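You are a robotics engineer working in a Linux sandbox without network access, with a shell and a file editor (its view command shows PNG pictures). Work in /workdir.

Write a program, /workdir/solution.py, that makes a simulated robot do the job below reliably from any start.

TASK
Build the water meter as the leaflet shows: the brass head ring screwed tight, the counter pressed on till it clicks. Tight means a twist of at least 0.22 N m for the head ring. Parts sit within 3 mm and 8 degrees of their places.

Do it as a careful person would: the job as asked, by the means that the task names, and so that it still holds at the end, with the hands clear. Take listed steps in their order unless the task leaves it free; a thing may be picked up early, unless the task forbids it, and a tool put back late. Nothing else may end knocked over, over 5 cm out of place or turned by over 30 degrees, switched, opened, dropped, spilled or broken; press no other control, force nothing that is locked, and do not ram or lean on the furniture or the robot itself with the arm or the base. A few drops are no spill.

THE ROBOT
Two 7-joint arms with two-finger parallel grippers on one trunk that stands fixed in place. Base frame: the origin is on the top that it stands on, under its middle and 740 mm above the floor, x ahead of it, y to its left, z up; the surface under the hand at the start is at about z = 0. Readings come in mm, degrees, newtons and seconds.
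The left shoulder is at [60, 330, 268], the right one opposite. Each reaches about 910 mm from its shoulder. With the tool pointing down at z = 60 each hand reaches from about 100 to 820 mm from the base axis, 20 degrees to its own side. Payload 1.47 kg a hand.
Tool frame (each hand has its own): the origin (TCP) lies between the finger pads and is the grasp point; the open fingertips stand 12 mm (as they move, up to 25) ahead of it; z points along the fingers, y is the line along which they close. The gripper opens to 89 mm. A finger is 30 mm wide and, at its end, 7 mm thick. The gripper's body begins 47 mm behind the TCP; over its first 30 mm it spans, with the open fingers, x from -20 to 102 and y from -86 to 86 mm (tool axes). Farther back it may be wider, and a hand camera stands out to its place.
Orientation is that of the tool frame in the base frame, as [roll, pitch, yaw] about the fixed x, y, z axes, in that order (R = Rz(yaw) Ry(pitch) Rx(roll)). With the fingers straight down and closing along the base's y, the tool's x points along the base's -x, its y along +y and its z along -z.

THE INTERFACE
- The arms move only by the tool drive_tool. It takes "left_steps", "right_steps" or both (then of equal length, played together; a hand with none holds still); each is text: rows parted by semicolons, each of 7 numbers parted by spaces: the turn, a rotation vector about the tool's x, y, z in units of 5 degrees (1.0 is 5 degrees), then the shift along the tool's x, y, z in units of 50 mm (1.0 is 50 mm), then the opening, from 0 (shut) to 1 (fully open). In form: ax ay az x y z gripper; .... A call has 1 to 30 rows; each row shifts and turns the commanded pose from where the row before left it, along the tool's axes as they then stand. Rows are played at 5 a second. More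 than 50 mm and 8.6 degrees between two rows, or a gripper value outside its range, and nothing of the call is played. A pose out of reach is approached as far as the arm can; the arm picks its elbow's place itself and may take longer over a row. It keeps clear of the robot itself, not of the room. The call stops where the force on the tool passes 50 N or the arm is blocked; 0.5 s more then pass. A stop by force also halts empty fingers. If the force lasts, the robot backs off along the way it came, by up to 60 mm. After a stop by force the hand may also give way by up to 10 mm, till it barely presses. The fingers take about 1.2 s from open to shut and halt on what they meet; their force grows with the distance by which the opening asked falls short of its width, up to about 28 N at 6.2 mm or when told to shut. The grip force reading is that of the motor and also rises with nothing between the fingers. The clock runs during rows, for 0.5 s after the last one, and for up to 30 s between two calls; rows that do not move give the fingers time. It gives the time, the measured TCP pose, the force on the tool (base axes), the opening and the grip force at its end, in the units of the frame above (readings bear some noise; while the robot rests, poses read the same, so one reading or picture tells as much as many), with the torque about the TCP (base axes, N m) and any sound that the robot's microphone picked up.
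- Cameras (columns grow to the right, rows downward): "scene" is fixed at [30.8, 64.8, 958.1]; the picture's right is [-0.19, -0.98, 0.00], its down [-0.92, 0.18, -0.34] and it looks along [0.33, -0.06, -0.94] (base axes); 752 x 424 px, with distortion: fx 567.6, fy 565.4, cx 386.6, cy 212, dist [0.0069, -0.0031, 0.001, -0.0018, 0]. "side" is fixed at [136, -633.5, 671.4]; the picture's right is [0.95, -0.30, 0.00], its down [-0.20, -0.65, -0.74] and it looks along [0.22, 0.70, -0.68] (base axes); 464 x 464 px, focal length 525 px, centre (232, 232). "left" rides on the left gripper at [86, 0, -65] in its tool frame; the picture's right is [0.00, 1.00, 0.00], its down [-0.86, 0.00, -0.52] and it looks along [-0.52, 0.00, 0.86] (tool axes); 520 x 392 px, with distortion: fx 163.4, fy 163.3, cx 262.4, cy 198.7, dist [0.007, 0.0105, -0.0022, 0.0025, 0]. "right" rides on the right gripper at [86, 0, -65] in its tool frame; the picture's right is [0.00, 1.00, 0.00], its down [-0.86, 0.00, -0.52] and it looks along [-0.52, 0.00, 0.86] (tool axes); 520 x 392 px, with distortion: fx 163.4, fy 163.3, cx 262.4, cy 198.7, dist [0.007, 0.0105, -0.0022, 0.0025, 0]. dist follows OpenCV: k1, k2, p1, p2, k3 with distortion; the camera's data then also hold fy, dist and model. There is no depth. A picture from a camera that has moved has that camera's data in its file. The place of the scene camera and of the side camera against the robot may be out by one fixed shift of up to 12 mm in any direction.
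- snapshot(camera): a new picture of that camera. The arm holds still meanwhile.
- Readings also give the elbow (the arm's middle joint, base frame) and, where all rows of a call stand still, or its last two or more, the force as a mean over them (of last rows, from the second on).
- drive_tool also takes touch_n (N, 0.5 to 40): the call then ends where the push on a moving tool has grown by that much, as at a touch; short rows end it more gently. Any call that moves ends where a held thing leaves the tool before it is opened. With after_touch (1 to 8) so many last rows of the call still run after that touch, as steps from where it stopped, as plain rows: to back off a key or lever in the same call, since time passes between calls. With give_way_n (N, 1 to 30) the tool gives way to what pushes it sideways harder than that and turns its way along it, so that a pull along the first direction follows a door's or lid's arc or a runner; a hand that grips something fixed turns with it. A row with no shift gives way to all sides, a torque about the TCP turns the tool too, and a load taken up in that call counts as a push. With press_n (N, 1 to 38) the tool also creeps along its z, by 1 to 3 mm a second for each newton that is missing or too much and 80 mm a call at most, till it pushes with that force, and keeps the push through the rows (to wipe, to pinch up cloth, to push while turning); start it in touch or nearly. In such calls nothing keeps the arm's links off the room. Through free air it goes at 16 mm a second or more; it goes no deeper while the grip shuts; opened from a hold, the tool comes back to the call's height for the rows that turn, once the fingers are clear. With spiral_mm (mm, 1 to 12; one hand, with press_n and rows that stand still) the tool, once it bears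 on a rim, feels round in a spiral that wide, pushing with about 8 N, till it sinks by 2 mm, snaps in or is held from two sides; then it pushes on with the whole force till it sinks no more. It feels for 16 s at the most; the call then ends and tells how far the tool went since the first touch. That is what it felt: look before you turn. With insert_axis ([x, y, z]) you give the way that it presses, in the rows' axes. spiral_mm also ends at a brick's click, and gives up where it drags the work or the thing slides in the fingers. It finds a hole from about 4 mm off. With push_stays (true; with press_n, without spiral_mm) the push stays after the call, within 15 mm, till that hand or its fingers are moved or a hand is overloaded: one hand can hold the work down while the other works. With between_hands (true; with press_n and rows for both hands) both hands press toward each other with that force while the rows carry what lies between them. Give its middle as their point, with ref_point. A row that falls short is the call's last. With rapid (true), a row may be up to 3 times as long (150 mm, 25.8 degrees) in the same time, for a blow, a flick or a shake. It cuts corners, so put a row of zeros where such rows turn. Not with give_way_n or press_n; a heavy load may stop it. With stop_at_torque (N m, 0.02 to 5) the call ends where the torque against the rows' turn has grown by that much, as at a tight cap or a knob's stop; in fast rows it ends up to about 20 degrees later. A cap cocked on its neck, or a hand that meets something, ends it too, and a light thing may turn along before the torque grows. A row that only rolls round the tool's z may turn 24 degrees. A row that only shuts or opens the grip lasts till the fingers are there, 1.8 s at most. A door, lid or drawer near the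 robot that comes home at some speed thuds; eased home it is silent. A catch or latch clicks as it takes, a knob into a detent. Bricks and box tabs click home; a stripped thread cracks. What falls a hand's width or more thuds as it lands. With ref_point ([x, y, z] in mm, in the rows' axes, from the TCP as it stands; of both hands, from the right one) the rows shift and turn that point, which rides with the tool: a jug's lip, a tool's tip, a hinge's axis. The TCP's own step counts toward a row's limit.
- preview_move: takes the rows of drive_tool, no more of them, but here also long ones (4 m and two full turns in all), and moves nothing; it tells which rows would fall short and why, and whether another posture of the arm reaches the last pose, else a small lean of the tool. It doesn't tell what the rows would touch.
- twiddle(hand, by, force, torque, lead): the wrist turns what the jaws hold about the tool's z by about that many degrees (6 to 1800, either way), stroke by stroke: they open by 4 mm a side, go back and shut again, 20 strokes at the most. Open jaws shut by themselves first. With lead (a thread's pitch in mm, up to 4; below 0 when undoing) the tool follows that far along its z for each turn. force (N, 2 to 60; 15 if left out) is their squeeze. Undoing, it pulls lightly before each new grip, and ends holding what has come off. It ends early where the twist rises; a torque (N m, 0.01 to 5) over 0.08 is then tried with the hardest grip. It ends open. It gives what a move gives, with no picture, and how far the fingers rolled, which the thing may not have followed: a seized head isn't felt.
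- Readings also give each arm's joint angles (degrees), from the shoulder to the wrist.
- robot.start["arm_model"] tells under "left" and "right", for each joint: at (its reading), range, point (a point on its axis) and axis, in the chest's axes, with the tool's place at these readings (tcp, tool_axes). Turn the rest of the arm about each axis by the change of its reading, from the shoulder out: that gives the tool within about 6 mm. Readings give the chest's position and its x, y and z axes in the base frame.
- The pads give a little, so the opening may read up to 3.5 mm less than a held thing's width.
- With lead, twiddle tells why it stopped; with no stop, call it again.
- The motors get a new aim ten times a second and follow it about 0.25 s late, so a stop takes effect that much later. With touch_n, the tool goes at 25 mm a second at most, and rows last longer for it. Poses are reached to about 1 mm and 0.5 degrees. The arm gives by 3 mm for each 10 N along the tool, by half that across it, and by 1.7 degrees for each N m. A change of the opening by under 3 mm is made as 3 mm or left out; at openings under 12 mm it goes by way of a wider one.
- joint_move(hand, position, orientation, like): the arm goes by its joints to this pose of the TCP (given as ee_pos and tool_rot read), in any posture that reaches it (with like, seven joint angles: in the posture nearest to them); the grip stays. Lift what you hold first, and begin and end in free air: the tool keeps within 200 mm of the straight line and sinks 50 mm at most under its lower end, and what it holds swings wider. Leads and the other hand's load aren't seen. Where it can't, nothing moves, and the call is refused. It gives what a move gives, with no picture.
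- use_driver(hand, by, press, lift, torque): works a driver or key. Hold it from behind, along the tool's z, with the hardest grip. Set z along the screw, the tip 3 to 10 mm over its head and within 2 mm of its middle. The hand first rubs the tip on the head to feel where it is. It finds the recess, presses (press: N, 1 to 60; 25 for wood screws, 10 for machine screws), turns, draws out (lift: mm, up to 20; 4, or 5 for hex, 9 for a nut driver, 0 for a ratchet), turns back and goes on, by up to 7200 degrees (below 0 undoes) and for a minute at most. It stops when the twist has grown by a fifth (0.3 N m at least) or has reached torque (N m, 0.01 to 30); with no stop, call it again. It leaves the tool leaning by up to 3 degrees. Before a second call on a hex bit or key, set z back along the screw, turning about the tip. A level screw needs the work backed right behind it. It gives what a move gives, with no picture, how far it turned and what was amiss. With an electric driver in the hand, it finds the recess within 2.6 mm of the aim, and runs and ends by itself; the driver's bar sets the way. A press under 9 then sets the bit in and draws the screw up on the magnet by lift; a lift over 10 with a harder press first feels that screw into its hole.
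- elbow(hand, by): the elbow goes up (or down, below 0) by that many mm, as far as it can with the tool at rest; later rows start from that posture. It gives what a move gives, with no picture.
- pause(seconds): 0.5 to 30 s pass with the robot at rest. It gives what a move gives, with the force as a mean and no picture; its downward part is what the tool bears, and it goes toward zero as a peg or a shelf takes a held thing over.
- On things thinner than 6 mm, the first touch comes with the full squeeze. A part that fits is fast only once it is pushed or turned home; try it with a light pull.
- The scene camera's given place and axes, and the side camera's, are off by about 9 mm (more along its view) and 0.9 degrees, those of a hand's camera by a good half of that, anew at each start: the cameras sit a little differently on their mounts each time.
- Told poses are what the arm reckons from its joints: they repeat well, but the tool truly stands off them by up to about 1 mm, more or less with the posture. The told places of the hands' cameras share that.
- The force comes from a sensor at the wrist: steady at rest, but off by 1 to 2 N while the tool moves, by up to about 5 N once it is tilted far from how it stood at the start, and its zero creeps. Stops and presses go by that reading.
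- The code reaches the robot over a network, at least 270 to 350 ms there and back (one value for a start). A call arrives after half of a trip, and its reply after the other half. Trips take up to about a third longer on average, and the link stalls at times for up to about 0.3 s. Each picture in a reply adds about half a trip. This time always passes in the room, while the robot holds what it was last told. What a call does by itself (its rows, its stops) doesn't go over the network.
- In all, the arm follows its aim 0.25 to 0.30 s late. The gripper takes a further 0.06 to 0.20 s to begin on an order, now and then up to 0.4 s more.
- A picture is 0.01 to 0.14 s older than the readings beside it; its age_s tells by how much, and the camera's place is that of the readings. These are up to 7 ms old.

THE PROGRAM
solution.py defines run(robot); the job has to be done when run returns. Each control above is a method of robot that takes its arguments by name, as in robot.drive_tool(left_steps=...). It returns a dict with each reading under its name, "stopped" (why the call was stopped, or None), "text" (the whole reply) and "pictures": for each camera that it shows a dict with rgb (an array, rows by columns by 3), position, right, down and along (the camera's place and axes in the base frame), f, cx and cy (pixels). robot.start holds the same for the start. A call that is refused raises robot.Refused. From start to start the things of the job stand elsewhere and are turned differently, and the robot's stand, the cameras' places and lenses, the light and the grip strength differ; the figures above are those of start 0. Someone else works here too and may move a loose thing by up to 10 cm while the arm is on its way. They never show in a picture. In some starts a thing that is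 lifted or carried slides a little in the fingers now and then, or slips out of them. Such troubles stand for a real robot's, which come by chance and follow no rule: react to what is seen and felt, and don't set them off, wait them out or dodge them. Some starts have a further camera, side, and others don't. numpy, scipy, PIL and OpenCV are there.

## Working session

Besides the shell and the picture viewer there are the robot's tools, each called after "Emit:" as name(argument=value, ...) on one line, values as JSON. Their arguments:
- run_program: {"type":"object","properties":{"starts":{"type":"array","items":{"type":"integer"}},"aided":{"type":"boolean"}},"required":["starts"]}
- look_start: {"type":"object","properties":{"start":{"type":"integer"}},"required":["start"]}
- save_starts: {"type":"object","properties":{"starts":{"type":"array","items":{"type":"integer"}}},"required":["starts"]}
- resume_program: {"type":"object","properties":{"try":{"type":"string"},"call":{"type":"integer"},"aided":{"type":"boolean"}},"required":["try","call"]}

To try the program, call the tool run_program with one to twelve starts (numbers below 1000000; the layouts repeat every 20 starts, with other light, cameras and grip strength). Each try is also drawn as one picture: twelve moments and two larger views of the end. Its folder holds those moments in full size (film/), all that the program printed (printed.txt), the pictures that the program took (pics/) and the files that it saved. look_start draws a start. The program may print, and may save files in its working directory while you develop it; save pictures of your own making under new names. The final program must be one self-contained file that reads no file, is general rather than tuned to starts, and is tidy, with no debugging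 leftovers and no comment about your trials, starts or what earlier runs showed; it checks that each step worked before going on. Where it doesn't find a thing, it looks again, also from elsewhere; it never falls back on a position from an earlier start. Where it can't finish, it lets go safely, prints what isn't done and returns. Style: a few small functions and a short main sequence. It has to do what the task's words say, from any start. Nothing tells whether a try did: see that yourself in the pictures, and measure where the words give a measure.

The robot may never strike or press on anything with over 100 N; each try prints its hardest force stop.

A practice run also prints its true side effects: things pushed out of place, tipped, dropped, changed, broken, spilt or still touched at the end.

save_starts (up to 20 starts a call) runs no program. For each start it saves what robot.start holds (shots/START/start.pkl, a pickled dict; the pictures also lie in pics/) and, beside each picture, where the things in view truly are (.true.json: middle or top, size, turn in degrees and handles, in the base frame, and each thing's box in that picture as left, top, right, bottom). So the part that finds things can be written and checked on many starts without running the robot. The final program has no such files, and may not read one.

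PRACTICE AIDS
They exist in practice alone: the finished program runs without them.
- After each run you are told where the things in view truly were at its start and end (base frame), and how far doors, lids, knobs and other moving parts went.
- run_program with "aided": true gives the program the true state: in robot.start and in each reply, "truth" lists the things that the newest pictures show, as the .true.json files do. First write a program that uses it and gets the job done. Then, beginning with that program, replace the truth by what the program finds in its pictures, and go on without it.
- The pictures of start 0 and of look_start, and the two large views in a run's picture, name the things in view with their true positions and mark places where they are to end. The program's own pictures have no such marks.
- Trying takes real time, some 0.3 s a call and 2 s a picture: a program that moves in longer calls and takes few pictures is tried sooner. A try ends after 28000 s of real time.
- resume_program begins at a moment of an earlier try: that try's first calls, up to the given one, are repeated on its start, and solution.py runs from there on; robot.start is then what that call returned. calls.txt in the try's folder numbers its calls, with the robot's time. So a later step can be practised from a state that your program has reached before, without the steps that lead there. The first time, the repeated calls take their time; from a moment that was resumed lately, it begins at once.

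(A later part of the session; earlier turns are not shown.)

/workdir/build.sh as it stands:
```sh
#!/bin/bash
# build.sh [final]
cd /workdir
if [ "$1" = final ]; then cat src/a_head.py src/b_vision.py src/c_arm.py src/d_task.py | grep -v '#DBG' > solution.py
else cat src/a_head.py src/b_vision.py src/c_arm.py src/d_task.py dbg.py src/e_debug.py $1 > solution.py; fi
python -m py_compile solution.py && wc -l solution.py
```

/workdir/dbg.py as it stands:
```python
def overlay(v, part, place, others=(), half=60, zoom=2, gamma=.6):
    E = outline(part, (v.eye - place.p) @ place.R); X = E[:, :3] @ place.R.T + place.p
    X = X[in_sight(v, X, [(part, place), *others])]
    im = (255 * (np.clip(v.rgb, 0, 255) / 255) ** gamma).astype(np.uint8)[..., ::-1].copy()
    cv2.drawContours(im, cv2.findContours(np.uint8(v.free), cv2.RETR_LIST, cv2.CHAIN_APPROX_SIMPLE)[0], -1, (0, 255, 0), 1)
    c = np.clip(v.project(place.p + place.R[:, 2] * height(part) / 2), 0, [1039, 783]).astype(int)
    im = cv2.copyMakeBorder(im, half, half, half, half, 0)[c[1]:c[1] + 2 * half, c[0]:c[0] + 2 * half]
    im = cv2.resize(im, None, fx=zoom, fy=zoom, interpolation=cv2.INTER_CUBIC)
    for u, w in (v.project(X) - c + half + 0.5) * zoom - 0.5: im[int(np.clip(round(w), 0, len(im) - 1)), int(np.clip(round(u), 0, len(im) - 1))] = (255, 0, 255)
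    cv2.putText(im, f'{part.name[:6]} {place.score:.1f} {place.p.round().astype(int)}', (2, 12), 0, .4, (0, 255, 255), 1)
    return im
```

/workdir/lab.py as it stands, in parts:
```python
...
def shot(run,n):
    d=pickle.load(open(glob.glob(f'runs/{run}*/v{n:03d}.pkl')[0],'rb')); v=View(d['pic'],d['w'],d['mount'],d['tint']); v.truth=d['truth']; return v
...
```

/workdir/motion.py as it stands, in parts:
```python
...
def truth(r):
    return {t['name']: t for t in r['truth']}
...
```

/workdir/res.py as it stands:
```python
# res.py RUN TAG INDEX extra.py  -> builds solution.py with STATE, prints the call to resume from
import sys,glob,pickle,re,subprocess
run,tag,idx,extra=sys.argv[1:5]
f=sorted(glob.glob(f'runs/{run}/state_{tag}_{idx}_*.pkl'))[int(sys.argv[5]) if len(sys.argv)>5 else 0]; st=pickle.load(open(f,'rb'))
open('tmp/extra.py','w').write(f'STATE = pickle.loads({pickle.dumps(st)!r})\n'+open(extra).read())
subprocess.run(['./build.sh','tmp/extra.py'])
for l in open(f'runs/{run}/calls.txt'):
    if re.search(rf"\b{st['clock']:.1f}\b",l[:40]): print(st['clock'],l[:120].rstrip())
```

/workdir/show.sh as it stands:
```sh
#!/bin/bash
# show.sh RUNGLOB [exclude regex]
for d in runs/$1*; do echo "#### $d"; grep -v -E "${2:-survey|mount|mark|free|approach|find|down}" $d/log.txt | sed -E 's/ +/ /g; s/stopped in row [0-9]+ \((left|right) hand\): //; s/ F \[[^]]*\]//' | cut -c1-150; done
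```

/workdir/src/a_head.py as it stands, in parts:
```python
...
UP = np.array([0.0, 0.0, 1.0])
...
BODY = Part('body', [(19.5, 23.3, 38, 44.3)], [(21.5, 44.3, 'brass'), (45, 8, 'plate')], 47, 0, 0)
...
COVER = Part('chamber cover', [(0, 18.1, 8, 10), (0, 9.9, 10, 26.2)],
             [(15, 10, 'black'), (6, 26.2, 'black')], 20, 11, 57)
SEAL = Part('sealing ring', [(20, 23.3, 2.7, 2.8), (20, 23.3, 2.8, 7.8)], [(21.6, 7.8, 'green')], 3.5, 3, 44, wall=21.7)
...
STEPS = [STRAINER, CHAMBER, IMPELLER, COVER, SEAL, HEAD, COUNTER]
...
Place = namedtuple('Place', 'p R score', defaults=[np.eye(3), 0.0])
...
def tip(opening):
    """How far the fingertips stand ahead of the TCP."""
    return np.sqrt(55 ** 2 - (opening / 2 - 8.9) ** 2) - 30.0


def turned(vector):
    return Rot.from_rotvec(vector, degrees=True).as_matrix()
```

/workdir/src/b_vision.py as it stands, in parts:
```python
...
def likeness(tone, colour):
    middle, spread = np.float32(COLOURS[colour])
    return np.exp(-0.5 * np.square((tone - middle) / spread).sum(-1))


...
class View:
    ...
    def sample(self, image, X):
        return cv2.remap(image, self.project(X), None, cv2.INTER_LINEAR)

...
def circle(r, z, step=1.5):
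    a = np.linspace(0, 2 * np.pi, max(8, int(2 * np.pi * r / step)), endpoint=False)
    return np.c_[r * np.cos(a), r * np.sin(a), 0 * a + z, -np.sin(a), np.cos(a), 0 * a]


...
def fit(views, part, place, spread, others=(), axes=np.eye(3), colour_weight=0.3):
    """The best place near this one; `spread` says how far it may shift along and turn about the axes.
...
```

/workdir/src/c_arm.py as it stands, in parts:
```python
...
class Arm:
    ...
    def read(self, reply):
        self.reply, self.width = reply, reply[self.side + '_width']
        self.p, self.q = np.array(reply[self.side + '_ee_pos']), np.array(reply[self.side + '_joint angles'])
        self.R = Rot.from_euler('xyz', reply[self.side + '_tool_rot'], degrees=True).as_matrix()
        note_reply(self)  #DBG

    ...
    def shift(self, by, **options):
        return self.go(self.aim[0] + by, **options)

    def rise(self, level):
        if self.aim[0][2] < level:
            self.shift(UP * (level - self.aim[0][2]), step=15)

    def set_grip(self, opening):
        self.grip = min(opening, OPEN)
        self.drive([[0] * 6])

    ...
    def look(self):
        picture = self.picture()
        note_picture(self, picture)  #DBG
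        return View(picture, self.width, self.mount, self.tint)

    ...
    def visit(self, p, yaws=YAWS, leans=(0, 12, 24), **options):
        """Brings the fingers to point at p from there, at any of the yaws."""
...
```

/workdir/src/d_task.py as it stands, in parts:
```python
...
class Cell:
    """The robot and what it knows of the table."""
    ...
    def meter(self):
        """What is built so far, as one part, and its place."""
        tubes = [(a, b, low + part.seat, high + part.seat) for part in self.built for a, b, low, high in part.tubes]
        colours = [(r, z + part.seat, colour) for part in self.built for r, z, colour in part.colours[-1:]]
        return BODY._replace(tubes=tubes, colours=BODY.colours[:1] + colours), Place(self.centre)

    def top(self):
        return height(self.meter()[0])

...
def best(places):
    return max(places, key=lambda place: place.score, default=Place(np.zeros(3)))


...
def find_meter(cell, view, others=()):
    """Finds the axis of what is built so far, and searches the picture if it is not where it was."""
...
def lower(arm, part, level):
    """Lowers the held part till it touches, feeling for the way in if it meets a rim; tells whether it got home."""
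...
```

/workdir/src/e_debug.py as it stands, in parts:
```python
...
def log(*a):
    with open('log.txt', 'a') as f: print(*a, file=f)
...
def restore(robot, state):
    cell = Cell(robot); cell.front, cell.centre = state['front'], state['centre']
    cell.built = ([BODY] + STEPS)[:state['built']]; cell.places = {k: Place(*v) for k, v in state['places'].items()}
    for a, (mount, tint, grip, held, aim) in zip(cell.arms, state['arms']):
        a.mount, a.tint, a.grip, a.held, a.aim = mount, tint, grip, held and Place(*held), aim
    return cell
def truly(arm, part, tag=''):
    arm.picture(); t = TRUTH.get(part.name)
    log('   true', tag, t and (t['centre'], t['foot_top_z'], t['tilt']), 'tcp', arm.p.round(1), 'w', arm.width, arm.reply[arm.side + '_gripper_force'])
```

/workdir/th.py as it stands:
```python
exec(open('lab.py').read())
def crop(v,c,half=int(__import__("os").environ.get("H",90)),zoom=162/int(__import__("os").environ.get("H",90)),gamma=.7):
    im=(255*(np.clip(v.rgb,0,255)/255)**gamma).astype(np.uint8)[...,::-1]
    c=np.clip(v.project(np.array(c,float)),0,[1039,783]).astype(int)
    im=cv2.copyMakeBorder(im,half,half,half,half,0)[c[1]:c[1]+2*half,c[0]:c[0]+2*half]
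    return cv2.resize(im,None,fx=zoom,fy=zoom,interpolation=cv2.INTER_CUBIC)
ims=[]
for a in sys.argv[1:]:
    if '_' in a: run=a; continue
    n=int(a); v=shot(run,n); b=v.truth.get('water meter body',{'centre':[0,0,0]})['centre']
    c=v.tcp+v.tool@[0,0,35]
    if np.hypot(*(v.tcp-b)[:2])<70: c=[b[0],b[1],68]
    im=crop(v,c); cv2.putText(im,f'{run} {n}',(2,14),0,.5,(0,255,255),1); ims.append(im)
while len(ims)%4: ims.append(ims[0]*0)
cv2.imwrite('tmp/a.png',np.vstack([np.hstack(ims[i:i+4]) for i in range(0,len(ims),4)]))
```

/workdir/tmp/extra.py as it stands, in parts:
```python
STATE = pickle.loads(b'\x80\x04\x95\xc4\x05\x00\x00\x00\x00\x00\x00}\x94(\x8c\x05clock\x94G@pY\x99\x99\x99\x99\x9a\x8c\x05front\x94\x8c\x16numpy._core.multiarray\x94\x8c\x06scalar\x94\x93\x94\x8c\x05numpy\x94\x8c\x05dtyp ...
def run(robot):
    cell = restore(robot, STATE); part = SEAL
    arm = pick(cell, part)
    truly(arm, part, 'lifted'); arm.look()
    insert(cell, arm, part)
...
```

View /workdir/tmp/a.png

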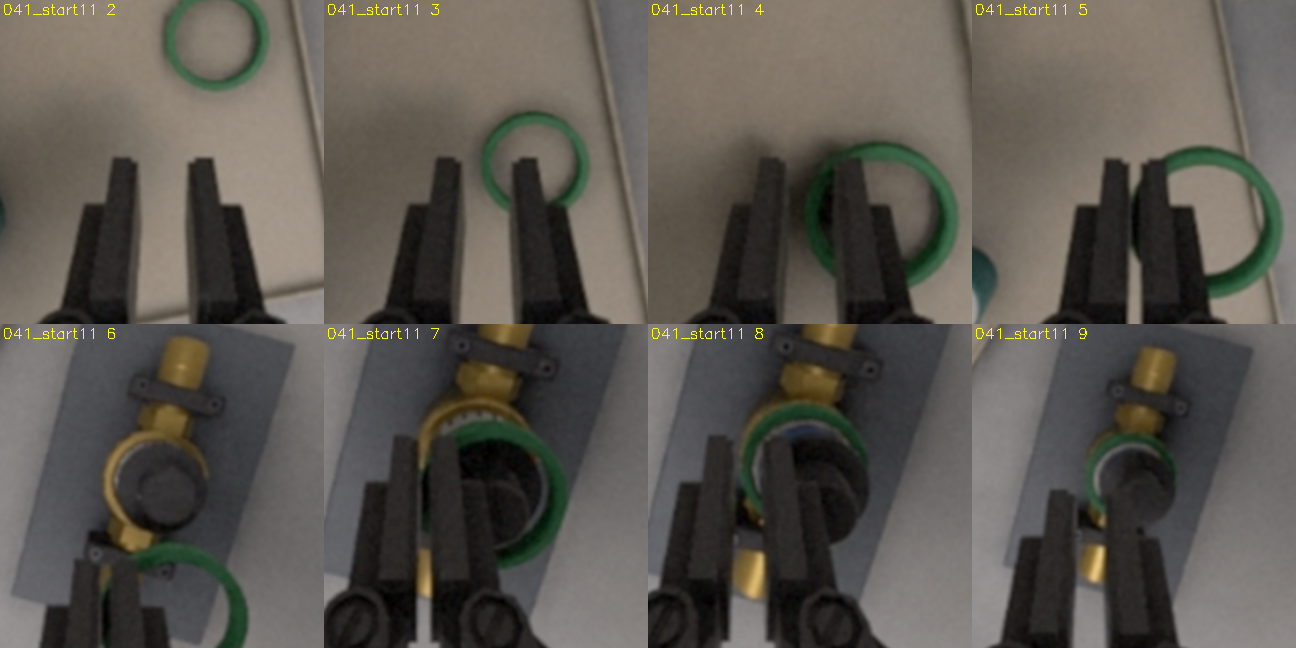

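```bash
cd /workdir && cat > x2.py <<'E'
def run(robot):
    n = int(open('/workdir/tmp/trial').read()); open('/workdir/tmp/trial', 'w').write(str(n + 1))
    cell = restore(robot, STATE); part = SEAL
    arm = [a for a in cell.arms if a.held][0]
    y = arm.R[:, 1]; x = np.cross(y, UP)
    off = [(0, 3), (0, -3), (3, 0), (-3, 0), (0, 4.5), (4.5, 0)][n]
    log('offset', off, x.round(1), y.round(1))
    arm.shift(off[0] * x + off[1] * y)
    lower(arm, part, 63.5)
    log(arm.reply[arm.side + '_ft_force'], arm.reply[arm.side + '_ft_torque'])
    truly(arm, part, 'lowered'); arm.look(); truly(arm, COVER)
    arm.set_grip(7.5)
    truly(arm, part, 'opened'); arm.look(); truly(arm, COVER)
    arm.held = None
    arm.rise(cell.top() + 70)
    truly(arm, part, 'up'); arm.look()
E
echo 0 > tmp/trial; python res.py 041_start11 lower 4 x2.py; grep -n "31[2-7]\.[0-9] s" runs/041_start11/calls.txt | cut -c1-100
```

```text
893 solution.py
314.5 187 314.5 s drive_tool
185:185 312.4 s pause
186:186 312.7 s snapshot
187:187 314.5 s drive_tool
188:188 317.8 s drive_tool
```

Emit:
resume_program(try="041_start11", call=187, aided=true)

```text
start 11: the program ran to its end; ended at 336 s after 20 calls; force stops 0; side effects: none; picture: runs/042_start11/film.png
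truly, at the start (base frame, mm): water meter body middle [290.0, 9.0, 22.0], turned -165.0 degrees; strainer basket middle [250.0, 194.0, 22.0], turned 69.0 degrees; measuring chamber middle [345.0, 324.0, 26.0], turned -100.0 degrees; impeller middle [204.0, 234.0, 29.0], turned -10.0 degrees; chamber cover middle [329.0, 180.0, 18.0], turned -94.0 degrees; sealing ring middle [240.0, -321.0, 9.0], turned -76.0 degrees; head ring middle [385.0, -365.0, 22.0], turned 18.0 degrees; counter middle [363.0, -234.0, 17.0], turned -63.0 degrees; water meter leaflet middle [579.0, 24.0, 133.0], turned -90.0 degrees; meter insert tray middle [293.0, 238.0, 6.0], turned -94.0 degrees; meter head tray middle [302.0, -296.0, 6.0], turned -78.0 degrees
truly, at the end (base frame, mm): water meter body middle [290.0, 9.0, 22.0], turned -165.0 degrees; strainer basket middle [291.0, 9.0, 37.0], turned 65.0 degrees; measuring chamber middle [291.0, 8.0, 42.0], turned -150.0 degrees; chamber cover middle [292.0, 7.0, 70.0], turned 176.0 degrees; sealing ring middle [291.0, 9.0, 48.0], turned 42.0 degrees; head ring middle [385.0, -365.0, 22.0], turned 18.0 degrees; counter middle [363.0, -234.0, 17.0], turned -63.0 degrees; meter insert tray middle [293.0, 238.0, 6.0], turned -94.0 degrees; water meter leaflet middle [579.0, 24.0, 133.0], turned -90.0 degrees; meter head tray middle [302.0, -296.0, 6.0], turned -78.0 degrees
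```

Emit:
resume_program(try="041_start11", call=187, aided=true)

```text
start 11: the program ran to its end; ended at 337 s after 20 calls; force stops 0; side effects: none; picture: runs/043_start11/film.png
truly, at the start (base frame, mm): water meter body middle [290.0, 9.0, 22.0], turned -165.0 degrees; strainer basket middle [250.0, 194.0, 22.0], turned 69.0 degrees; measuring chamber middle [345.0, 324.0, 26.0], turned -100.0 degrees; impeller middle [204.0, 234.0, 29.0], turned -10.0 degrees; chamber cover middle [329.0, 180.0, 18.0], turned -94.0 degrees; sealing ring middle [240.0, -321.0, 9.0], turned -76.0 degrees; head ring middle [385.0, -365.0, 22.0], turned 18.0 degrees; counter middle [363.0, -234.0, 17.0], turned -63.0 degrees; water meter leaflet middle [579.0, 24.0, 133.0], turned -90.0 degrees; meter insert tray middle [293.0, 238.0, 6.0], turned -94.0 degrees; meter head tray middle [302.0, -296.0, 6.0], turned -78.0 degrees
truly, at the end (base frame, mm): water meter body middle [290.0, 9.0, 22.0], turned -165.0 degrees; strainer basket middle [291.0, 9.0, 37.0], turned 65.0 degrees; measuring chamber middle [291.0, 9.0, 42.0], turned -151.0 degrees; chamber cover middle [291.0, 8.0, 70.0], turned 176.0 degrees; sealing ring middle [291.0, 9.0, 48.0], turned 42.0 degrees; head ring middle [385.0, -365.0, 22.0], turned 18.0 degrees; counter middle [363.0, -234.0, 17.0], turned -63.0 degrees; meter insert tray middle [293.0, 238.0, 6.0], turned -94.0 degrees; water meter leaflet middle [579.0, 24.0, 133.0], turned -90.0 degrees; meter head tray middle [302.0, -296.0, 6.0], turned -78.0 degrees
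```

Emit:
resume_program(try="041_start11", call=187, aided=true)

```text
start 11: the program ran to its end; ended at 337 s after 20 calls; force stops 0; side effects: none; picture: runs/044_start11/film.png
truly, at the start (base frame, mm): water meter body middle [290.0, 9.0, 22.0], turned -165.0 degrees; strainer basket middle [250.0, 194.0, 22.0], turned 69.0 degrees; measuring chamber middle [345.0, 324.0, 26.0], turned -100.0 degrees; impeller middle [204.0, 234.0, 29.0], turned -10.0 degrees; chamber cover middle [329.0, 180.0, 18.0], turned -94.0 degrees; sealing ring middle [240.0, -321.0, 9.0], turned -76.0 degrees; head ring middle [385.0, -365.0, 22.0], turned 18.0 degrees; counter middle [363.0, -234.0, 17.0], turned -63.0 degrees; water meter leaflet middle [579.0, 24.0, 133.0], turned -90.0 degrees; meter insert tray middle [293.0, 238.0, 6.0], turned -94.0 degrees; meter head tray middle [302.0, -296.0, 6.0], turned -78.0 degrees
truly, at the end (base frame, mm): water meter body middle [290.0, 9.0, 22.0], turned -165.0 degrees; strainer basket middle [291.0, 9.0, 37.0], turned 65.0 degrees; measuring chamber middle [291.0, 8.0, 42.0], turned -151.0 degrees; chamber cover middle [291.0, 8.0, 70.0], turned 175.0 degrees; sealing ring middle [288.0, 6.0, 63.0], turned 41.0 degrees; head ring middle [385.0, -365.0, 22.0], turned 18.0 degrees; counter middle [363.0, -234.0, 17.0], turned -63.0 degrees; meter insert tray middle [293.0, 238.0, 6.0], turned -94.0 degrees; water meter leaflet middle [579.0, 24.0, 133.0], turned -90.0 degrees; meter head tray middle [302.0, -296.0, 6.0], turned -78.0 degrees
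```

Emit:
resume_program(try="041_start11", call=187, aided=true)

```text
start 11: the program ran to its end; ended at 337 s after 20 calls; force stops 0; side effects: none; picture: runs/045_start11/film.png
truly, at the start (base frame, mm): water meter body middle [290.0, 9.0, 22.0], turned -165.0 degrees; strainer basket middle [250.0, 194.0, 22.0], turned 69.0 degrees; measuring chamber middle [345.0, 324.0, 26.0], turned -100.0 degrees; impeller middle [204.0, 234.0, 29.0], turned -10.0 degrees; chamber cover middle [329.0, 180.0, 18.0], turned -94.0 degrees; sealing ring middle [240.0, -321.0, 9.0], turned -76.0 degrees; head ring middle [385.0, -365.0, 22.0], turned 18.0 degrees; counter middle [363.0, -234.0, 17.0], turned -63.0 degrees; water meter leaflet middle [579.0, 24.0, 133.0], turned -90.0 degrees; meter insert tray middle [293.0, 238.0, 6.0], turned -94.0 degrees; meter head tray middle [302.0, -296.0, 6.0], turned -78.0 degrees
truly, at the end (base frame, mm): water meter body middle [290.0, 9.0, 22.0], turned -165.0 degrees; strainer basket middle [290.0, 9.0, 37.0], turned 65.0 degrees; measuring chamber middle [290.0, 9.0, 42.0], turned -151.0 degrees; chamber cover middle [290.0, 8.0, 70.0], turned 176.0 degrees; sealing ring middle [291.0, 9.0, 48.0], turned 47.0 degrees; head ring middle [385.0, -365.0, 22.0], turned 18.0 degrees; counter middle [363.0, -234.0, 17.0], turned -63.0 degrees; meter insert tray middle [293.0, 238.0, 6.0], turned -94.0 degrees; water meter leaflet middle [579.0, 24.0, 133.0], turned -90.0 degrees; meter head tray middle [302.0, -296.0, 6.0], turned -78.0 degrees
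```

```bash
cd /workdir && ./show.sh '04[2-5]' 'xxx'
```

```text
#### runs/042_start11
offset (0, 3) [-0.9 -0.5 0. ] [ 0.5 -0.9 -0. ]
 miss 24.2
 * 317.9 right [281.8 24.1 108.7] w 3.6 "touch
 miss 13.4
 miss 13.4
[0.1, -0.7, 0.1] [0.09, 0.03, 0.05]
 true lowered ([291.0, 6.0, 82.0], [77.0, 87.0], 2) tcp [281.8 24.2 108.8] w 3.6 25.3
 true ([291.0, 8.0, 70.0], [57.0, 83.0], 0) tcp [281.8 24.2 108.8] w 3.6 25.8
 true opened ([291.0, 10.0, 48.0], [44.0, 52.0], 0) tcp [281.7 24.3 109. ] w 8.1 0.0
 true ([292.0, 7.0, 70.0], [57.0, 83.0], 0) tcp [281.7 24.3 109. ] w 8.1 0.1
 true up ([291.0, 9.0, 48.0], [44.0, 52.0], 0) tcp [281.4 23.5 153.2] w 8.1 0.0
#### runs/043_start11
offset (0, -3) [-0.9 -0.5 0. ] [ 0.5 -0.9 -0. ]
 miss 24.3
 * 319.0 right [279.2 29.6 98.9] w 3.6 "touch
 miss 3.6
 miss 3.6
[0.0, -0.6, 1.4] [0.05, 0.02, 0.06]
 true lowered ([289.0, 11.0, 72.0], [67.0, 77.0], 2) tcp [279.2 29.6 98.9] w 3.6 25.3
 true ([290.0, 10.0, 70.0], [57.0, 83.0], 0) tcp [279.2 29.6 98.9] w 3.6 25.8
 true opened ([291.0, 9.0, 48.0], [44.0, 52.0], 0) tcp [279.1 29.6 99.2] w 8.1 0.2
 true ([291.0, 9.0, 70.0], [57.0, 83.0], 0) tcp [279.1 29.6 99.2] w 8.1 0.0
 true up ([291.0, 9.0, 48.0], [44.0, 52.0], 0) tcp [278.4 29.5 153.2] w 8.1 0.1
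#### runs/044_start11
offset (3, 0) [-0.9 -0.5 0. ] [ 0.5 -0.9 -0. ]
 miss 24.3
 * 318.9 right [277.8 25.5 99. ] w 3.6 "touch
 miss 3.7
 miss 3.7
[0.1, -0.7, 1.4] [0.08, 0.03, 0.06]
 true lowered ([287.0, 7.0, 72.0], [67.0, 77.0], 2) tcp [277.8 25.5 99. ] w 3.6 25.3
 true ([290.0, 9.0, 70.0], [57.0, 83.0], 0) tcp [277.8 25.5 99. ] w 3.6 25.6
 true opened ([288.0, 6.0, 63.0], [46.0, 81.0], 31) tcp [277.7 25.5 99.3] w 8.1 0.1
 true ([291.0, 7.0, 70.0], [57.0, 83.0], 1) tcp [277.7 25.5 99.3] w 8.1 0.1
 true up ([288.0, 6.0, 63.0], [46.0, 81.0], 32) tcp [277. 25.6 153.3] w 8.1 0.1
#### runs/045_start11
offset (-3, 0) [-0.9 -0.5 0. ] [ 0.5 -0.9 -0. ]
 miss 24.3
 * 318.9 right [283.5 28.8 99.1] w 3.6 "touch
 miss 3.8
 miss 3.8
[0.2, -0.6, 0.8] [0.08, 0.02, 0.06]
 true lowered ([293.0, 10.0, 72.0], [67.0, 77.0], 2) tcp [283.5 28.8 99.1] w 3.6 25.3
 true ([290.0, 9.0, 70.0], [57.0, 83.0], 0) tcp [283.5 28.8 99.1] w 3.6 25.8
 true opened ([291.0, 9.0, 48.0], [44.0, 52.0], 0) tcp [282.3 28.4 99.2] w 8.1 0.0
 true ([290.0, 8.0, 70.0], [57.0, 83.0], 0) tcp [282.3 28.4 99.2] w 8.1 0.1
 true up ([291.0, 9.0, 48.0], [44.0, 52.0], 0) tcp [282.9 28.4 153. ] w 8.1 0.0
```

```bash
cd /workdir && cat lab.py && cat > tp.py <<'E'
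exec(open('lab.py').read())
def hung(view, centre, others):
    out=[]
    for a in np.arange(0,360,30):
        R = turned(UP*a) @ turned([0,33,0])
        out.append(fit([view], SEAL, Place(centre + UP*62.5 + R[:,2]*[7,7,0] - R[:,2]*4, R), [0.7,0.7,0.7,2,2], others, colour_weight=1))
    return out
class C: pass
c=C(); c.built=[BODY]+STEPS[:4]
for run,n in [('041_start11',8),('041_start11',9),('042_start11',2),('042_start11',3),('043_start11',3),('045_start11',3),('032_start2',40),('044_start11',2),('044_start11',3),('033_start11',33),('033_start9',35),('032_start11',44),('039_start11',1),('039_start11',2),('040_start11',8)]:
    v=shot(run,n); t=v.truth['sealing ring']; c.centre=np.array(v.truth['strainer basket']['centre'] if 'strainer basket' in v.truth else v.truth['water meter body']['centre'])*[1,1,0]
    others=[Cell.meter(c)]
    s=fit([v],SEAL,Place(c.centre+UP*44),[0.7,0.7,0.7,0,0],others,colour_weight=1)
    h=hung(v,c.centre,others); b=best(h)
    print(run,n,t['centre'],t['tilt'],'seated %.2f'%s.score,'hung %.2f'%b.score,b.R[:,2].round(2),(np.array(t['centre'])-c.centre)[:2],np.round([x.score for x in h],1))
E
python tp.py
```

```text
import pickle,time,sys,glob
exec(''.join(open(f).read() for f in ('src/a_head.py','src/b_vision.py','src/c_arm.py','src/d_task.py','dbg.py')))
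from mont import mont
np.set_printoptions(suppress=True,precision=2,linewidth=200)
def shot(run,n):
    d=pickle.load(open(glob.glob(f'runs/{run}*/v{n:03d}.pkl')[0],'rb')); v=View(d['pic'],d['w'],d['mount'],d['tint']); v.truth=d['truth']; return v
def true(v,part):
    t=v.truth['water meter body' if part is BODY else part.name]; return Place(np.array([*t['centre'][:2],t['foot_top_z'][0]],float))
def bgr(v): return np.uint8(np.clip(v.rgb,0,255))[...,::-1].copy()
041_start11 8 [291.0, 9.0, 48.0] 0 seated 0.83 hung 0.65 [-0.07  0.63  0.78] [0. 0.] [0.5 0.5 0.4 0.7 0.5 0.3 0.3 0.2 0.1 0.2 0.3 0.6]
041_start11 9 [291.0, 9.0, 48.0] 0 seated 0.76 hung 0.64 [-0.08  0.63  0.77] [0. 0.] [0.3 0.5 0.4 0.6 0.6 0.4 0.3 0.2 0.2 0.2 0.3 0.3]
042_start11 2 [291.0, 10.0, 48.0] 0 seated 0.67 hung 0.70 [-0.01  0.59  0.81] [0. 1.] [0.5 0.5 0.6 0.7 0.6 0.5 0.4 0.2 0.1 0.1 0.2 0.5]
042_start11 3 [291.0, 9.0, 48.0] 0 seated 0.63 hung 0.76 [-0.31  0.48  0.82] [0. 0.] [0.3 0.5 0.5 0.7 0.8 0.5 0.3 0.2 0.2 0.1 0.3 0.3]
043_start11 3 [291.0, 9.0, 48.0] 0 seated 0.81 hung 0.55 [-0.05  0.63  0.78] [0. 0.] [0.3 0.5 0.5 0.5 0.5 0.3 0.2 0.1 0.1 0.2 0.4 0.3]
045_start11 3 [291.0, 9.0, 48.0] 0 seated 0.69 hung 0.63 [-0.01  0.6   0.8 ] [1. 0.] [0.5 0.5 0.6 0.6 0.6 0.4 0.2 0.2 0.2 0.2 0.4 0.4]
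032_start2 40 [267.0, -64.0, 48.0] 0 seated 0.70 hung 0.48 [-0.    0.53  0.85] [-1.  0.] [0.4 0.5 0.4 0.5 0.3 0.2 0.1 0.1 0.1 0.1 0.2 0.3]
044_start11 2 [288.0, 6.0, 63.0] 31 seated 0.28 hung 0.83 [-0.4  -0.22  0.89] [-3. -3.] [0.2 0.2 0.2 0.3 0.3 0.3 0.5 0.8 0.6 0.3 0.2 0.2]
044_start11 3 [288.0, 6.0, 63.0] 32 seated 0.46 hung 0.96 [-0.43 -0.24  0.87] [-3. -3.] [0.4 0.3 0.3 0.3 0.3 0.4 0.7 1.  0.8 0.4 0.3 0.4]
033_start11 33 [290.0, 13.0, 63.0] 33 seated 0.54 hung 0.90 [0.04 0.55 0.83] [-1.  4.] [0.5 0.4 0.8 0.9 0.9 0.5 0.3 0.2 0.3 0.3 0.4 0.5]
033_start9 35 [257.0, -161.0, 65.0] 32 seated 1.11 hung 1.35 [-0.59  0.07  0.81] [-5.  0.] [0.5 0.5 0.4 0.5 0.6 1.3 1.3 1.2 1.  0.6 0.5 0.5]
032_start11 44 [289.0, 11.0, 64.0] 25 seated 0.73 hung 1.31 [-0.04  0.58  0.82] [-1.  2.] [0.5 0.5 0.8 1.3 1.2 0.8 0.6 0.5 0.5 0.4 0.3 0.4]
039_start11 1 [290.0, 13.0, 63.0] 31 seated 0.54 hung 1.03 [0.04 0.54 0.84] [-1.  4.] [0.4 0.4 0.7 1.  1.  0.5 0.2 0.2 0.2 0.3 0.4 0.5]
039_start11 2 [291.0, 12.0, 63.0] 32 seated 0.57 hung 0.99 [0.05 0.55 0.83] [1. 3.] [0.4 0.4 0.7 1.  0.8 0.4 0.2 0.2 0.2 0.2 0.4 0.4]
040_start11 8 [289.0, 4.0, 63.0] 36 seated 0.37 hung 1.25 [-0.22 -0.55  0.81] [-1. -5.] [0.3 0.4 0.2 0.1 0.1 0.1 0.2 0.5 1.2 0.8 0.5 0.3]
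```

```bash
cd /workdir && cat > x2.py <<'E'
def hooked(cell, view):
    C = circle(14.5, 73)[:, :3]
    green = likeness(view.sample(view.tone, C[None] + cell.centre), 'green')[0]
    log('green', green.mean().round(2), (green * 9).astype(int))
    return green @ C / len(C)

def run(robot):
    cell = restore(robot, STATE); part = SEAL
    arm = [a for a in cell.arms if a.held][0]
    arm.held = None; arm.aim = arm.p, arm.R; arm.grip = 7.5
    arm.shift(-arm.R[:, 0] * [40, 40, 0])
    view = arm.look()
    high = hooked(cell, view); log(high)
    yaw = np.degrees(np.arctan2(high[1], high[0]))
    arm.set_grip(24)
    arm.visit(cell.centre + UP * 135, [yaw - 90, yaw + 90], leans=[0])
    truly(arm, part, 'over'); view = arm.look(); find_meter(cell, view)
    arm.shift((cell.centre - view.tcp) * [1, 1, 0])
    arm.shift(UP * (74 + tip(24) - arm.p[2]), step=2, touch_n=5)
    truly(arm, part, 'pressed'); arm.look(); truly(arm, COVER)
    arm.set_grip(34)
    truly(arm, part, 'opened'); arm.look(); truly(arm, COVER)
    arm.rise(cell.top() + 70)
    arm.shift(-arm.R[:, 0] * [60, 60, 0])
    truly(arm, part, 'up'); hooked(cell, arm.look())
E
python res.py 041_start11 lower 4 x2.py; tail -2 runs/044_start11/calls.txt | cut -c1-100
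```

```text
902 solution.py
314.5 187 314.5 s drive_tool
206 336.4 s pause
207 336.7 s snapshot
```

Emit:
resume_program(try="044_start11", call=207, aided=true)

```text
start 11: the program ran to its end; ended at 373 s after 30 calls; force stops 0; side effects: none; picture: runs/046_start11/film.png
truly, at the start (base frame, mm): water meter body middle [290.0, 9.0, 22.0], turned -165.0 degrees; strainer basket middle [250.0, 194.0, 22.0], turned 69.0 degrees; measuring chamber middle [345.0, 324.0, 26.0], turned -100.0 degrees; impeller middle [204.0, 234.0, 29.0], turned -10.0 degrees; chamber cover middle [329.0, 180.0, 18.0], turned -94.0 degrees; sealing ring middle [240.0, -321.0, 9.0], turned -76.0 degrees; head ring middle [385.0, -365.0, 22.0], turned 18.0 degrees; counter middle [363.0, -234.0, 17.0], turned -63.0 degrees; water meter leaflet middle [579.0, 24.0, 133.0], turned -90.0 degrees; meter insert tray middle [293.0, 238.0, 6.0], turned -94.0 degrees; meter head tray middle [302.0, -296.0, 6.0], turned -78.0 degrees
truly, at the end (base frame, mm): water meter body middle [290.0, 9.0, 22.0], turned -165.0 degrees; chamber cover middle [291.0, 8.0, 70.0], turned 176.0 degrees; sealing ring middle [288.0, 7.0, 63.0], turned 40.0 degrees; counter middle [363.0, -234.0, 17.0], turned -63.0 degrees; meter insert tray middle [293.0, 238.0, 6.0], turned -94.0 degrees; water meter leaflet middle [579.0, 24.0, 133.0], turned -90.0 degrees; meter head tray middle [302.0, -296.0, 6.0], turned -78.0 degrees
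```

```bash
cd /workdir && ./show.sh '046' 'xxx'; H=140 python th.py 046_start11 1 2 3 4 5
```

```text
#### runs/046_start11
green 0.33 [7 8 7 7 6 7 7 7 6 7 7 8 7 8 8 8 8 7 4 1 0 0 0 0 0 0 0 0 0 0 0 0 0 0 0 0 0 0 0 0 0 0 0 0 0 0 0 0 0 0 0 0 0 0 0 3 6 8 8 8]
[ 2.78 2.39 24.18]
 true over ([288.0, 6.0, 63.0], [46.0, 81.0], 32) tcp [289. 8.8 135.1] w 23.9 0.2
v002 meter body q 0.87 p [289.4 8.4 0. ] t 0 err [-0.6 -0.6 0. ] tt 0
 true pressed ([286.0, 5.0, 68.0], [60.0, 76.0], 9) tcp [290.2 9.2 100. ] w 24.4 0.5
 true ([290.0, 7.0, 70.0], [57.0, 83.0], 0) tcp [290.2 9.2 100. ] w 24.4 0.8
 true opened ([288.0, 8.0, 71.0], [67.0, 75.0], 1) tcp [289.3 9. 99.1] w 34.1 0.0
 true ([291.0, 9.0, 71.0], [56.0, 85.0], 2) tcp [289.3 9. 99.1] w 34.3 0.0
 true up ([288.0, 7.0, 63.0], [49.0, 78.0], 27) tcp [250.7 54.4 153.2] w 34.3 0.1
green 0.2 [7 7 8 8 8 8 8 8 7 7 7 6 5 1 0 0 0 0 0 0 0 0 0 0 0 0 0 0 0 0 0 0 0 0 0 0 0 0 0 0 0 0 0 0 0 0 0 0 0 0 0 0 0 0 0 0 0 1 0 4]
```

View /workdir/tmp/a.png

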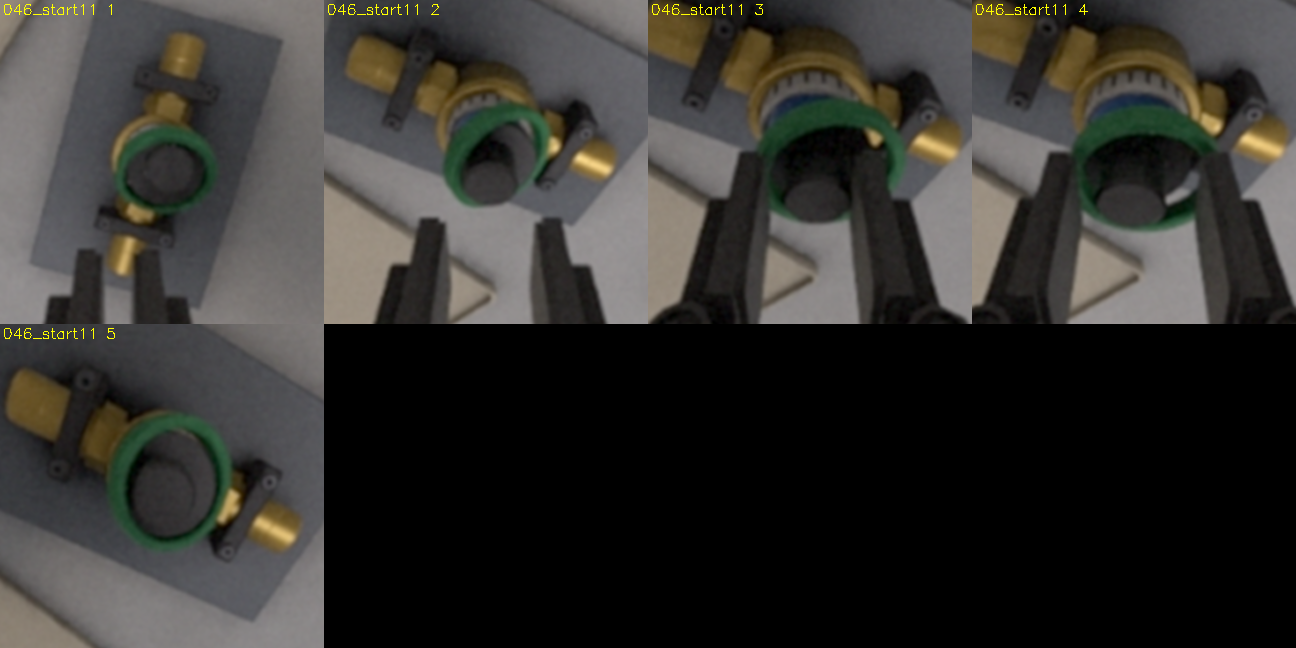

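```bash
cd /workdir && python - <<'E'
s=open('x2.py').read()
s=s.replace("""    arm.set_grip(34)
    truly(arm, part, 'opened'); arm.look(); truly(arm, COVER)
""","""    for w in (30, 36, 42, 48):
        arm.set_grip(w)
        truly(arm, part, 'opened'); truly(arm, COVER); log(arm.reply['right_ft_force'])
""").replace("74 + tip(24)","74.5 + tip(24)")
open('x2.py','w').write(s)
E
python res.py 041_start11 lower 4 x2.py
```

```text
903 solution.py
314.5 187 314.5 s drive_tool
```

Emit:
resume_program(try="044_start11", call=207, aided=true)

```text
start 11: the program ran to its end; ended at 386 s after 43 calls; force stops 0; side effects: none; picture: runs/047_start11/film.png
truly, at the start (base frame, mm): water meter body middle [290.0, 9.0, 22.0], turned -165.0 degrees; strainer basket middle [250.0, 194.0, 22.0], turned 69.0 degrees; measuring chamber middle [345.0, 324.0, 26.0], turned -100.0 degrees; impeller middle [204.0, 234.0, 29.0], turned -10.0 degrees; chamber cover middle [329.0, 180.0, 18.0], turned -94.0 degrees; sealing ring middle [240.0, -321.0, 9.0], turned -76.0 degrees; head ring middle [385.0, -365.0, 22.0], turned 18.0 degrees; counter middle [363.0, -234.0, 17.0], turned -63.0 degrees; water meter leaflet middle [579.0, 24.0, 133.0], turned -90.0 degrees; meter insert tray middle [293.0, 238.0, 6.0], turned -94.0 degrees; meter head tray middle [302.0, -296.0, 6.0], turned -78.0 degrees
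truly, at the end (base frame, mm): water meter body middle [290.0, 9.0, 22.0], turned -165.0 degrees; chamber cover middle [291.0, 9.0, 70.0], turned 176.0 degrees; sealing ring middle [288.0, 8.0, 64.0], turned 40.0 degrees; counter middle [363.0, -234.0, 17.0], turned -63.0 degrees; meter insert tray middle [293.0, 238.0, 6.0], turned -94.0 degrees; water meter leaflet middle [579.0, 24.0, 133.0], turned -90.0 degrees; meter head tray middle [302.0, -296.0, 6.0], turned -78.0 degrees
```

```bash
cd /workdir && ./show.sh '047' 'xxx'
```

```text
#### runs/047_start11
green 0.34 [8 8 8 8 6 6 6 7 8 8 8 7 7 7 8 8 8 6 3 1 0 0 0 0 0 0 0 0 0 0 0 0 0 0 0 0 0 0 0 0 0 0 0 0 0 0 0 0 0 0 0 0 0 0 0 3 6 7 8 8]
[ 2.87 2.41 24.52]
 true over ([288.0, 6.0, 63.0], [46.0, 81.0], 32) tcp [288.9 9. 134.8] w 23.9 0.1
v002 meter body q 0.89 p [289.1 8.6 0. ] t 0 err [-0.9 -0.4 0. ] tt 0
 true pressed ([286.0, 5.0, 69.0], [62.0, 76.0], 8) tcp [289.5 8.8 100. ] w 23.9 0.7
 true ([289.0, 7.0, 70.0], [57.0, 83.0], 0) tcp [289.6 9. 99.7] w 24.4 1.1
 true opened ([287.0, 7.0, 71.0], [67.0, 75.0], 0) tcp [289.7 8.7 99.3] w 29.9 0.0
 true ([291.0, 9.0, 70.0], [56.0, 84.0], 2) tcp [289.7 8.7 99.4] w 30.4 0.0
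[-0.7, 0.0, 1.2]
 true opened ([288.0, 7.0, 68.0], [59.0, 77.0], 10) tcp [289.7 8.7 99.3] w 36.4 0.0
 true ([291.0, 9.0, 70.0], [57.0, 83.0], 0) tcp [289.7 8.7 99.3] w 36.4 0.0
[-0.6, 0.1, 0.4]
 true opened ([288.0, 8.0, 64.0], [49.0, 80.0], 25) tcp [289.7 8.7 99.3] w 42.4 0.1
 true ([291.0, 9.0, 70.0], [57.0, 83.0], 0) tcp [289.7 8.7 99.3] w 42.4 0.0
[-0.7, 0.1, 0.4]
 true opened ([288.0, 8.0, 64.0], [49.0, 80.0], 25) tcp [289.6 8.7 99.3] w 48.4 0.2
 true ([291.0, 9.0, 70.0], [57.0, 83.0], 0) tcp [289.6 8.7 99.3] w 48.4 0.1
[-0.7, 0.2, 0.4]
 true up ([288.0, 8.0, 64.0], [49.0, 80.0], 25) tcp [250.7 54.9 152.5] w 48.4 0.0
green 0.1 [1 3 5 6 6 5 4 2 4 3 3 2 0 0 0 0 0 0 0 0 0 0 0 0 0 0 0 0 0 0 0 0 0 0 0 0 0 0 0 0 0 0 0 0 0 0 0 0 0 0 0 0 0 0 0 0 0 0 0 2]
```

```bash
cd /workdir && grep -n -v -E "survey|mount" runs/033_start5/log.txt | sed -E 's/ +/ /g' | cut -c1-260 | sed -n 1,45p; grep -rn "preview_move" --include=*.py . | head -5; grep -h "preview" runs/*/calls.txt | head -3
```

```text
11:== mark build strainer basket 49.7
12:v001 find strainer q 1.84 p [129.6 237.9 3. ] t 0 err [ 0.6 -1.1 2.6] tt 0
13:approach left lean 6 clutter 0.27 1.29 price 368.0 [-0.09 0.05 -0.99] room [79.55]
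14:v003 level strainer q 1.88 p [128.5 239.1 1.1] t 0 err [-0.5 0.1 0.8] tt 0 [1.75 1.71] 1.01
15:down [ 0.3 -0. -0.2]
16:v004 level strainer q 1.68 p [128. 239.6 -0.6] t 0 err [-1. 0.6 -0.9] tt 0 [1.81 1.77 1.91] 1.05
17:== mark grip strainer basket 111.9
18:v005 same strainer q 2.11 p [308.4 -72.2 69.8] t 0 err [ 1.4 0.7 -0.5] tt 0
19:v005 slid strainer q 2.14 p [308.3 -72.3 70.1] t 0 err [ 1.2 0.6 -0.2] tt 0
20:v005 meter body q 2.35 p [267.6 -71.3 0. ] t 0 err [0.6 0.7 0. ] tt 0
21:== mark lower strainer basket 128.2
22: miss 29.6
23: * 132.7 left [265.2 -71.6 71.7] w 36.3 F [0.2, -0.2, 0.6] "stopped in row 17 (left hand): touch
24: miss -0.4
25: miss -0.4
26:v006 seated strainer q 1.45 p [269.3 -71.2 19.2] t 0 err [ 3.3 -0.2 -1.2] tt 0
27:v006 free strainer q 1.29 p [269. -71.2 20. ] t 2 err [ 2.3 -0.2 -0.4] tt 0
28:== mark build measuring chamber 137.0
29:v007 find measuring q 1.40 p [282.8 210.2 3. ] t 0 err [ 1.8 1.2 -2.1] tt 0
30:approach left lean 0 clutter 0.23 0.6 price -112.0 [ 0. 0. -1.] room [125.06]
31:v009 level measuring q 1.35 p [283. 209.8 4.8] t 0 err [-66. -0.2 -0.3] tt 0 [2.55 0.15] 1.0
32:STUCK the measuring chamber has moved
33:== mark build measuring chamber 156.1
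34:v010 find measuring q 0.33 p [345. 209.1 3. ] t 0 err [-4. -0.9 -2.1] tt 0
37:v011 find measuring q 0.71 p [347.7 211. 3. ] t 0 err [-1.3 1. -2.1] tt 0
38:approach left lean 0 clutter 0.18 0.77 price -185.0 [ 0. 0. -1.] room [121.47]
39:v013 level measuring q 2.39 p [350.3 210.5 5.3] t 0 err [1.3 0.5 0.2] tt 0 [2.53 2.42] 1.01
40:down [-0.1 -0.1 0.2]
41:v014 level measuring q 2.26 p [350.4 210.5 5. ] t 0 err [ 1.4 0.5 -0.1] tt 0 [2.54 2.43 2.01] 1.02
42:== mark grip measuring chamber 237.7
43:refused it found no way there; nothing moved [108. -4. -59. 116. 156. -54. 9.] [137.41]
44:refused it found no way there; nothing moved [108. -3. -59. 115. 156. -54. 16.] [138.3]
45:refused it found no way there; nothing moved [108. -3. -59. 115. 156. -54. 16.] [138.3]
46:refused it found no way there; nothing moved [108. -3. -59. 115. 156. -54. 16.] [138.3]
47:refused it found no way there; nothing moved [108. -3. -59. 115. 156. -54. 16.] [138.3]
48:refused it found no way there; nothing moved [108. -3. -59. 115. 156. -54. 16.] [138.3]
49:STUCK the arm finds no way
50: * 257.2 left [350.2 210.5 64.6] w 30.1 F [-0.2, 0.3, 0.5] "stopped in row 28 (left hand): touch
51:== mark build measuring chamber 261.4
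52:v015 find measuring q 1.46 p [350.3 210.4 5. ] t 0 err [ 1.3 0.4 -0.1] tt 0
53:approach left lean 0 clutter 0.47 0.83 price 251.0 [ 0. -0. -1.] room [112.63]
54:v017 level measuring q 2.16 p [350.2 210.1 5.2] t 0 err [1.2 0.1 0.1] tt 0 [2.02 2.23] 1.0
55:down [0. 0.1 0. ]
56:v018 level measuring q 2.12 p [350.3 210.2 4.7] t 0 err [ 1.3 0.2 -0.4] tt 0 [1.99 2.22 2.12] 1.01
57:== mark grip measuring chamber 280.3
./runs/005_start4/solution.py:55:        r = A.robot.preview_move(**{A.side + '_steps': txt})
3 3.8 s preview_move
4 4.2 s preview_move
5 4.5 s preview_move
```

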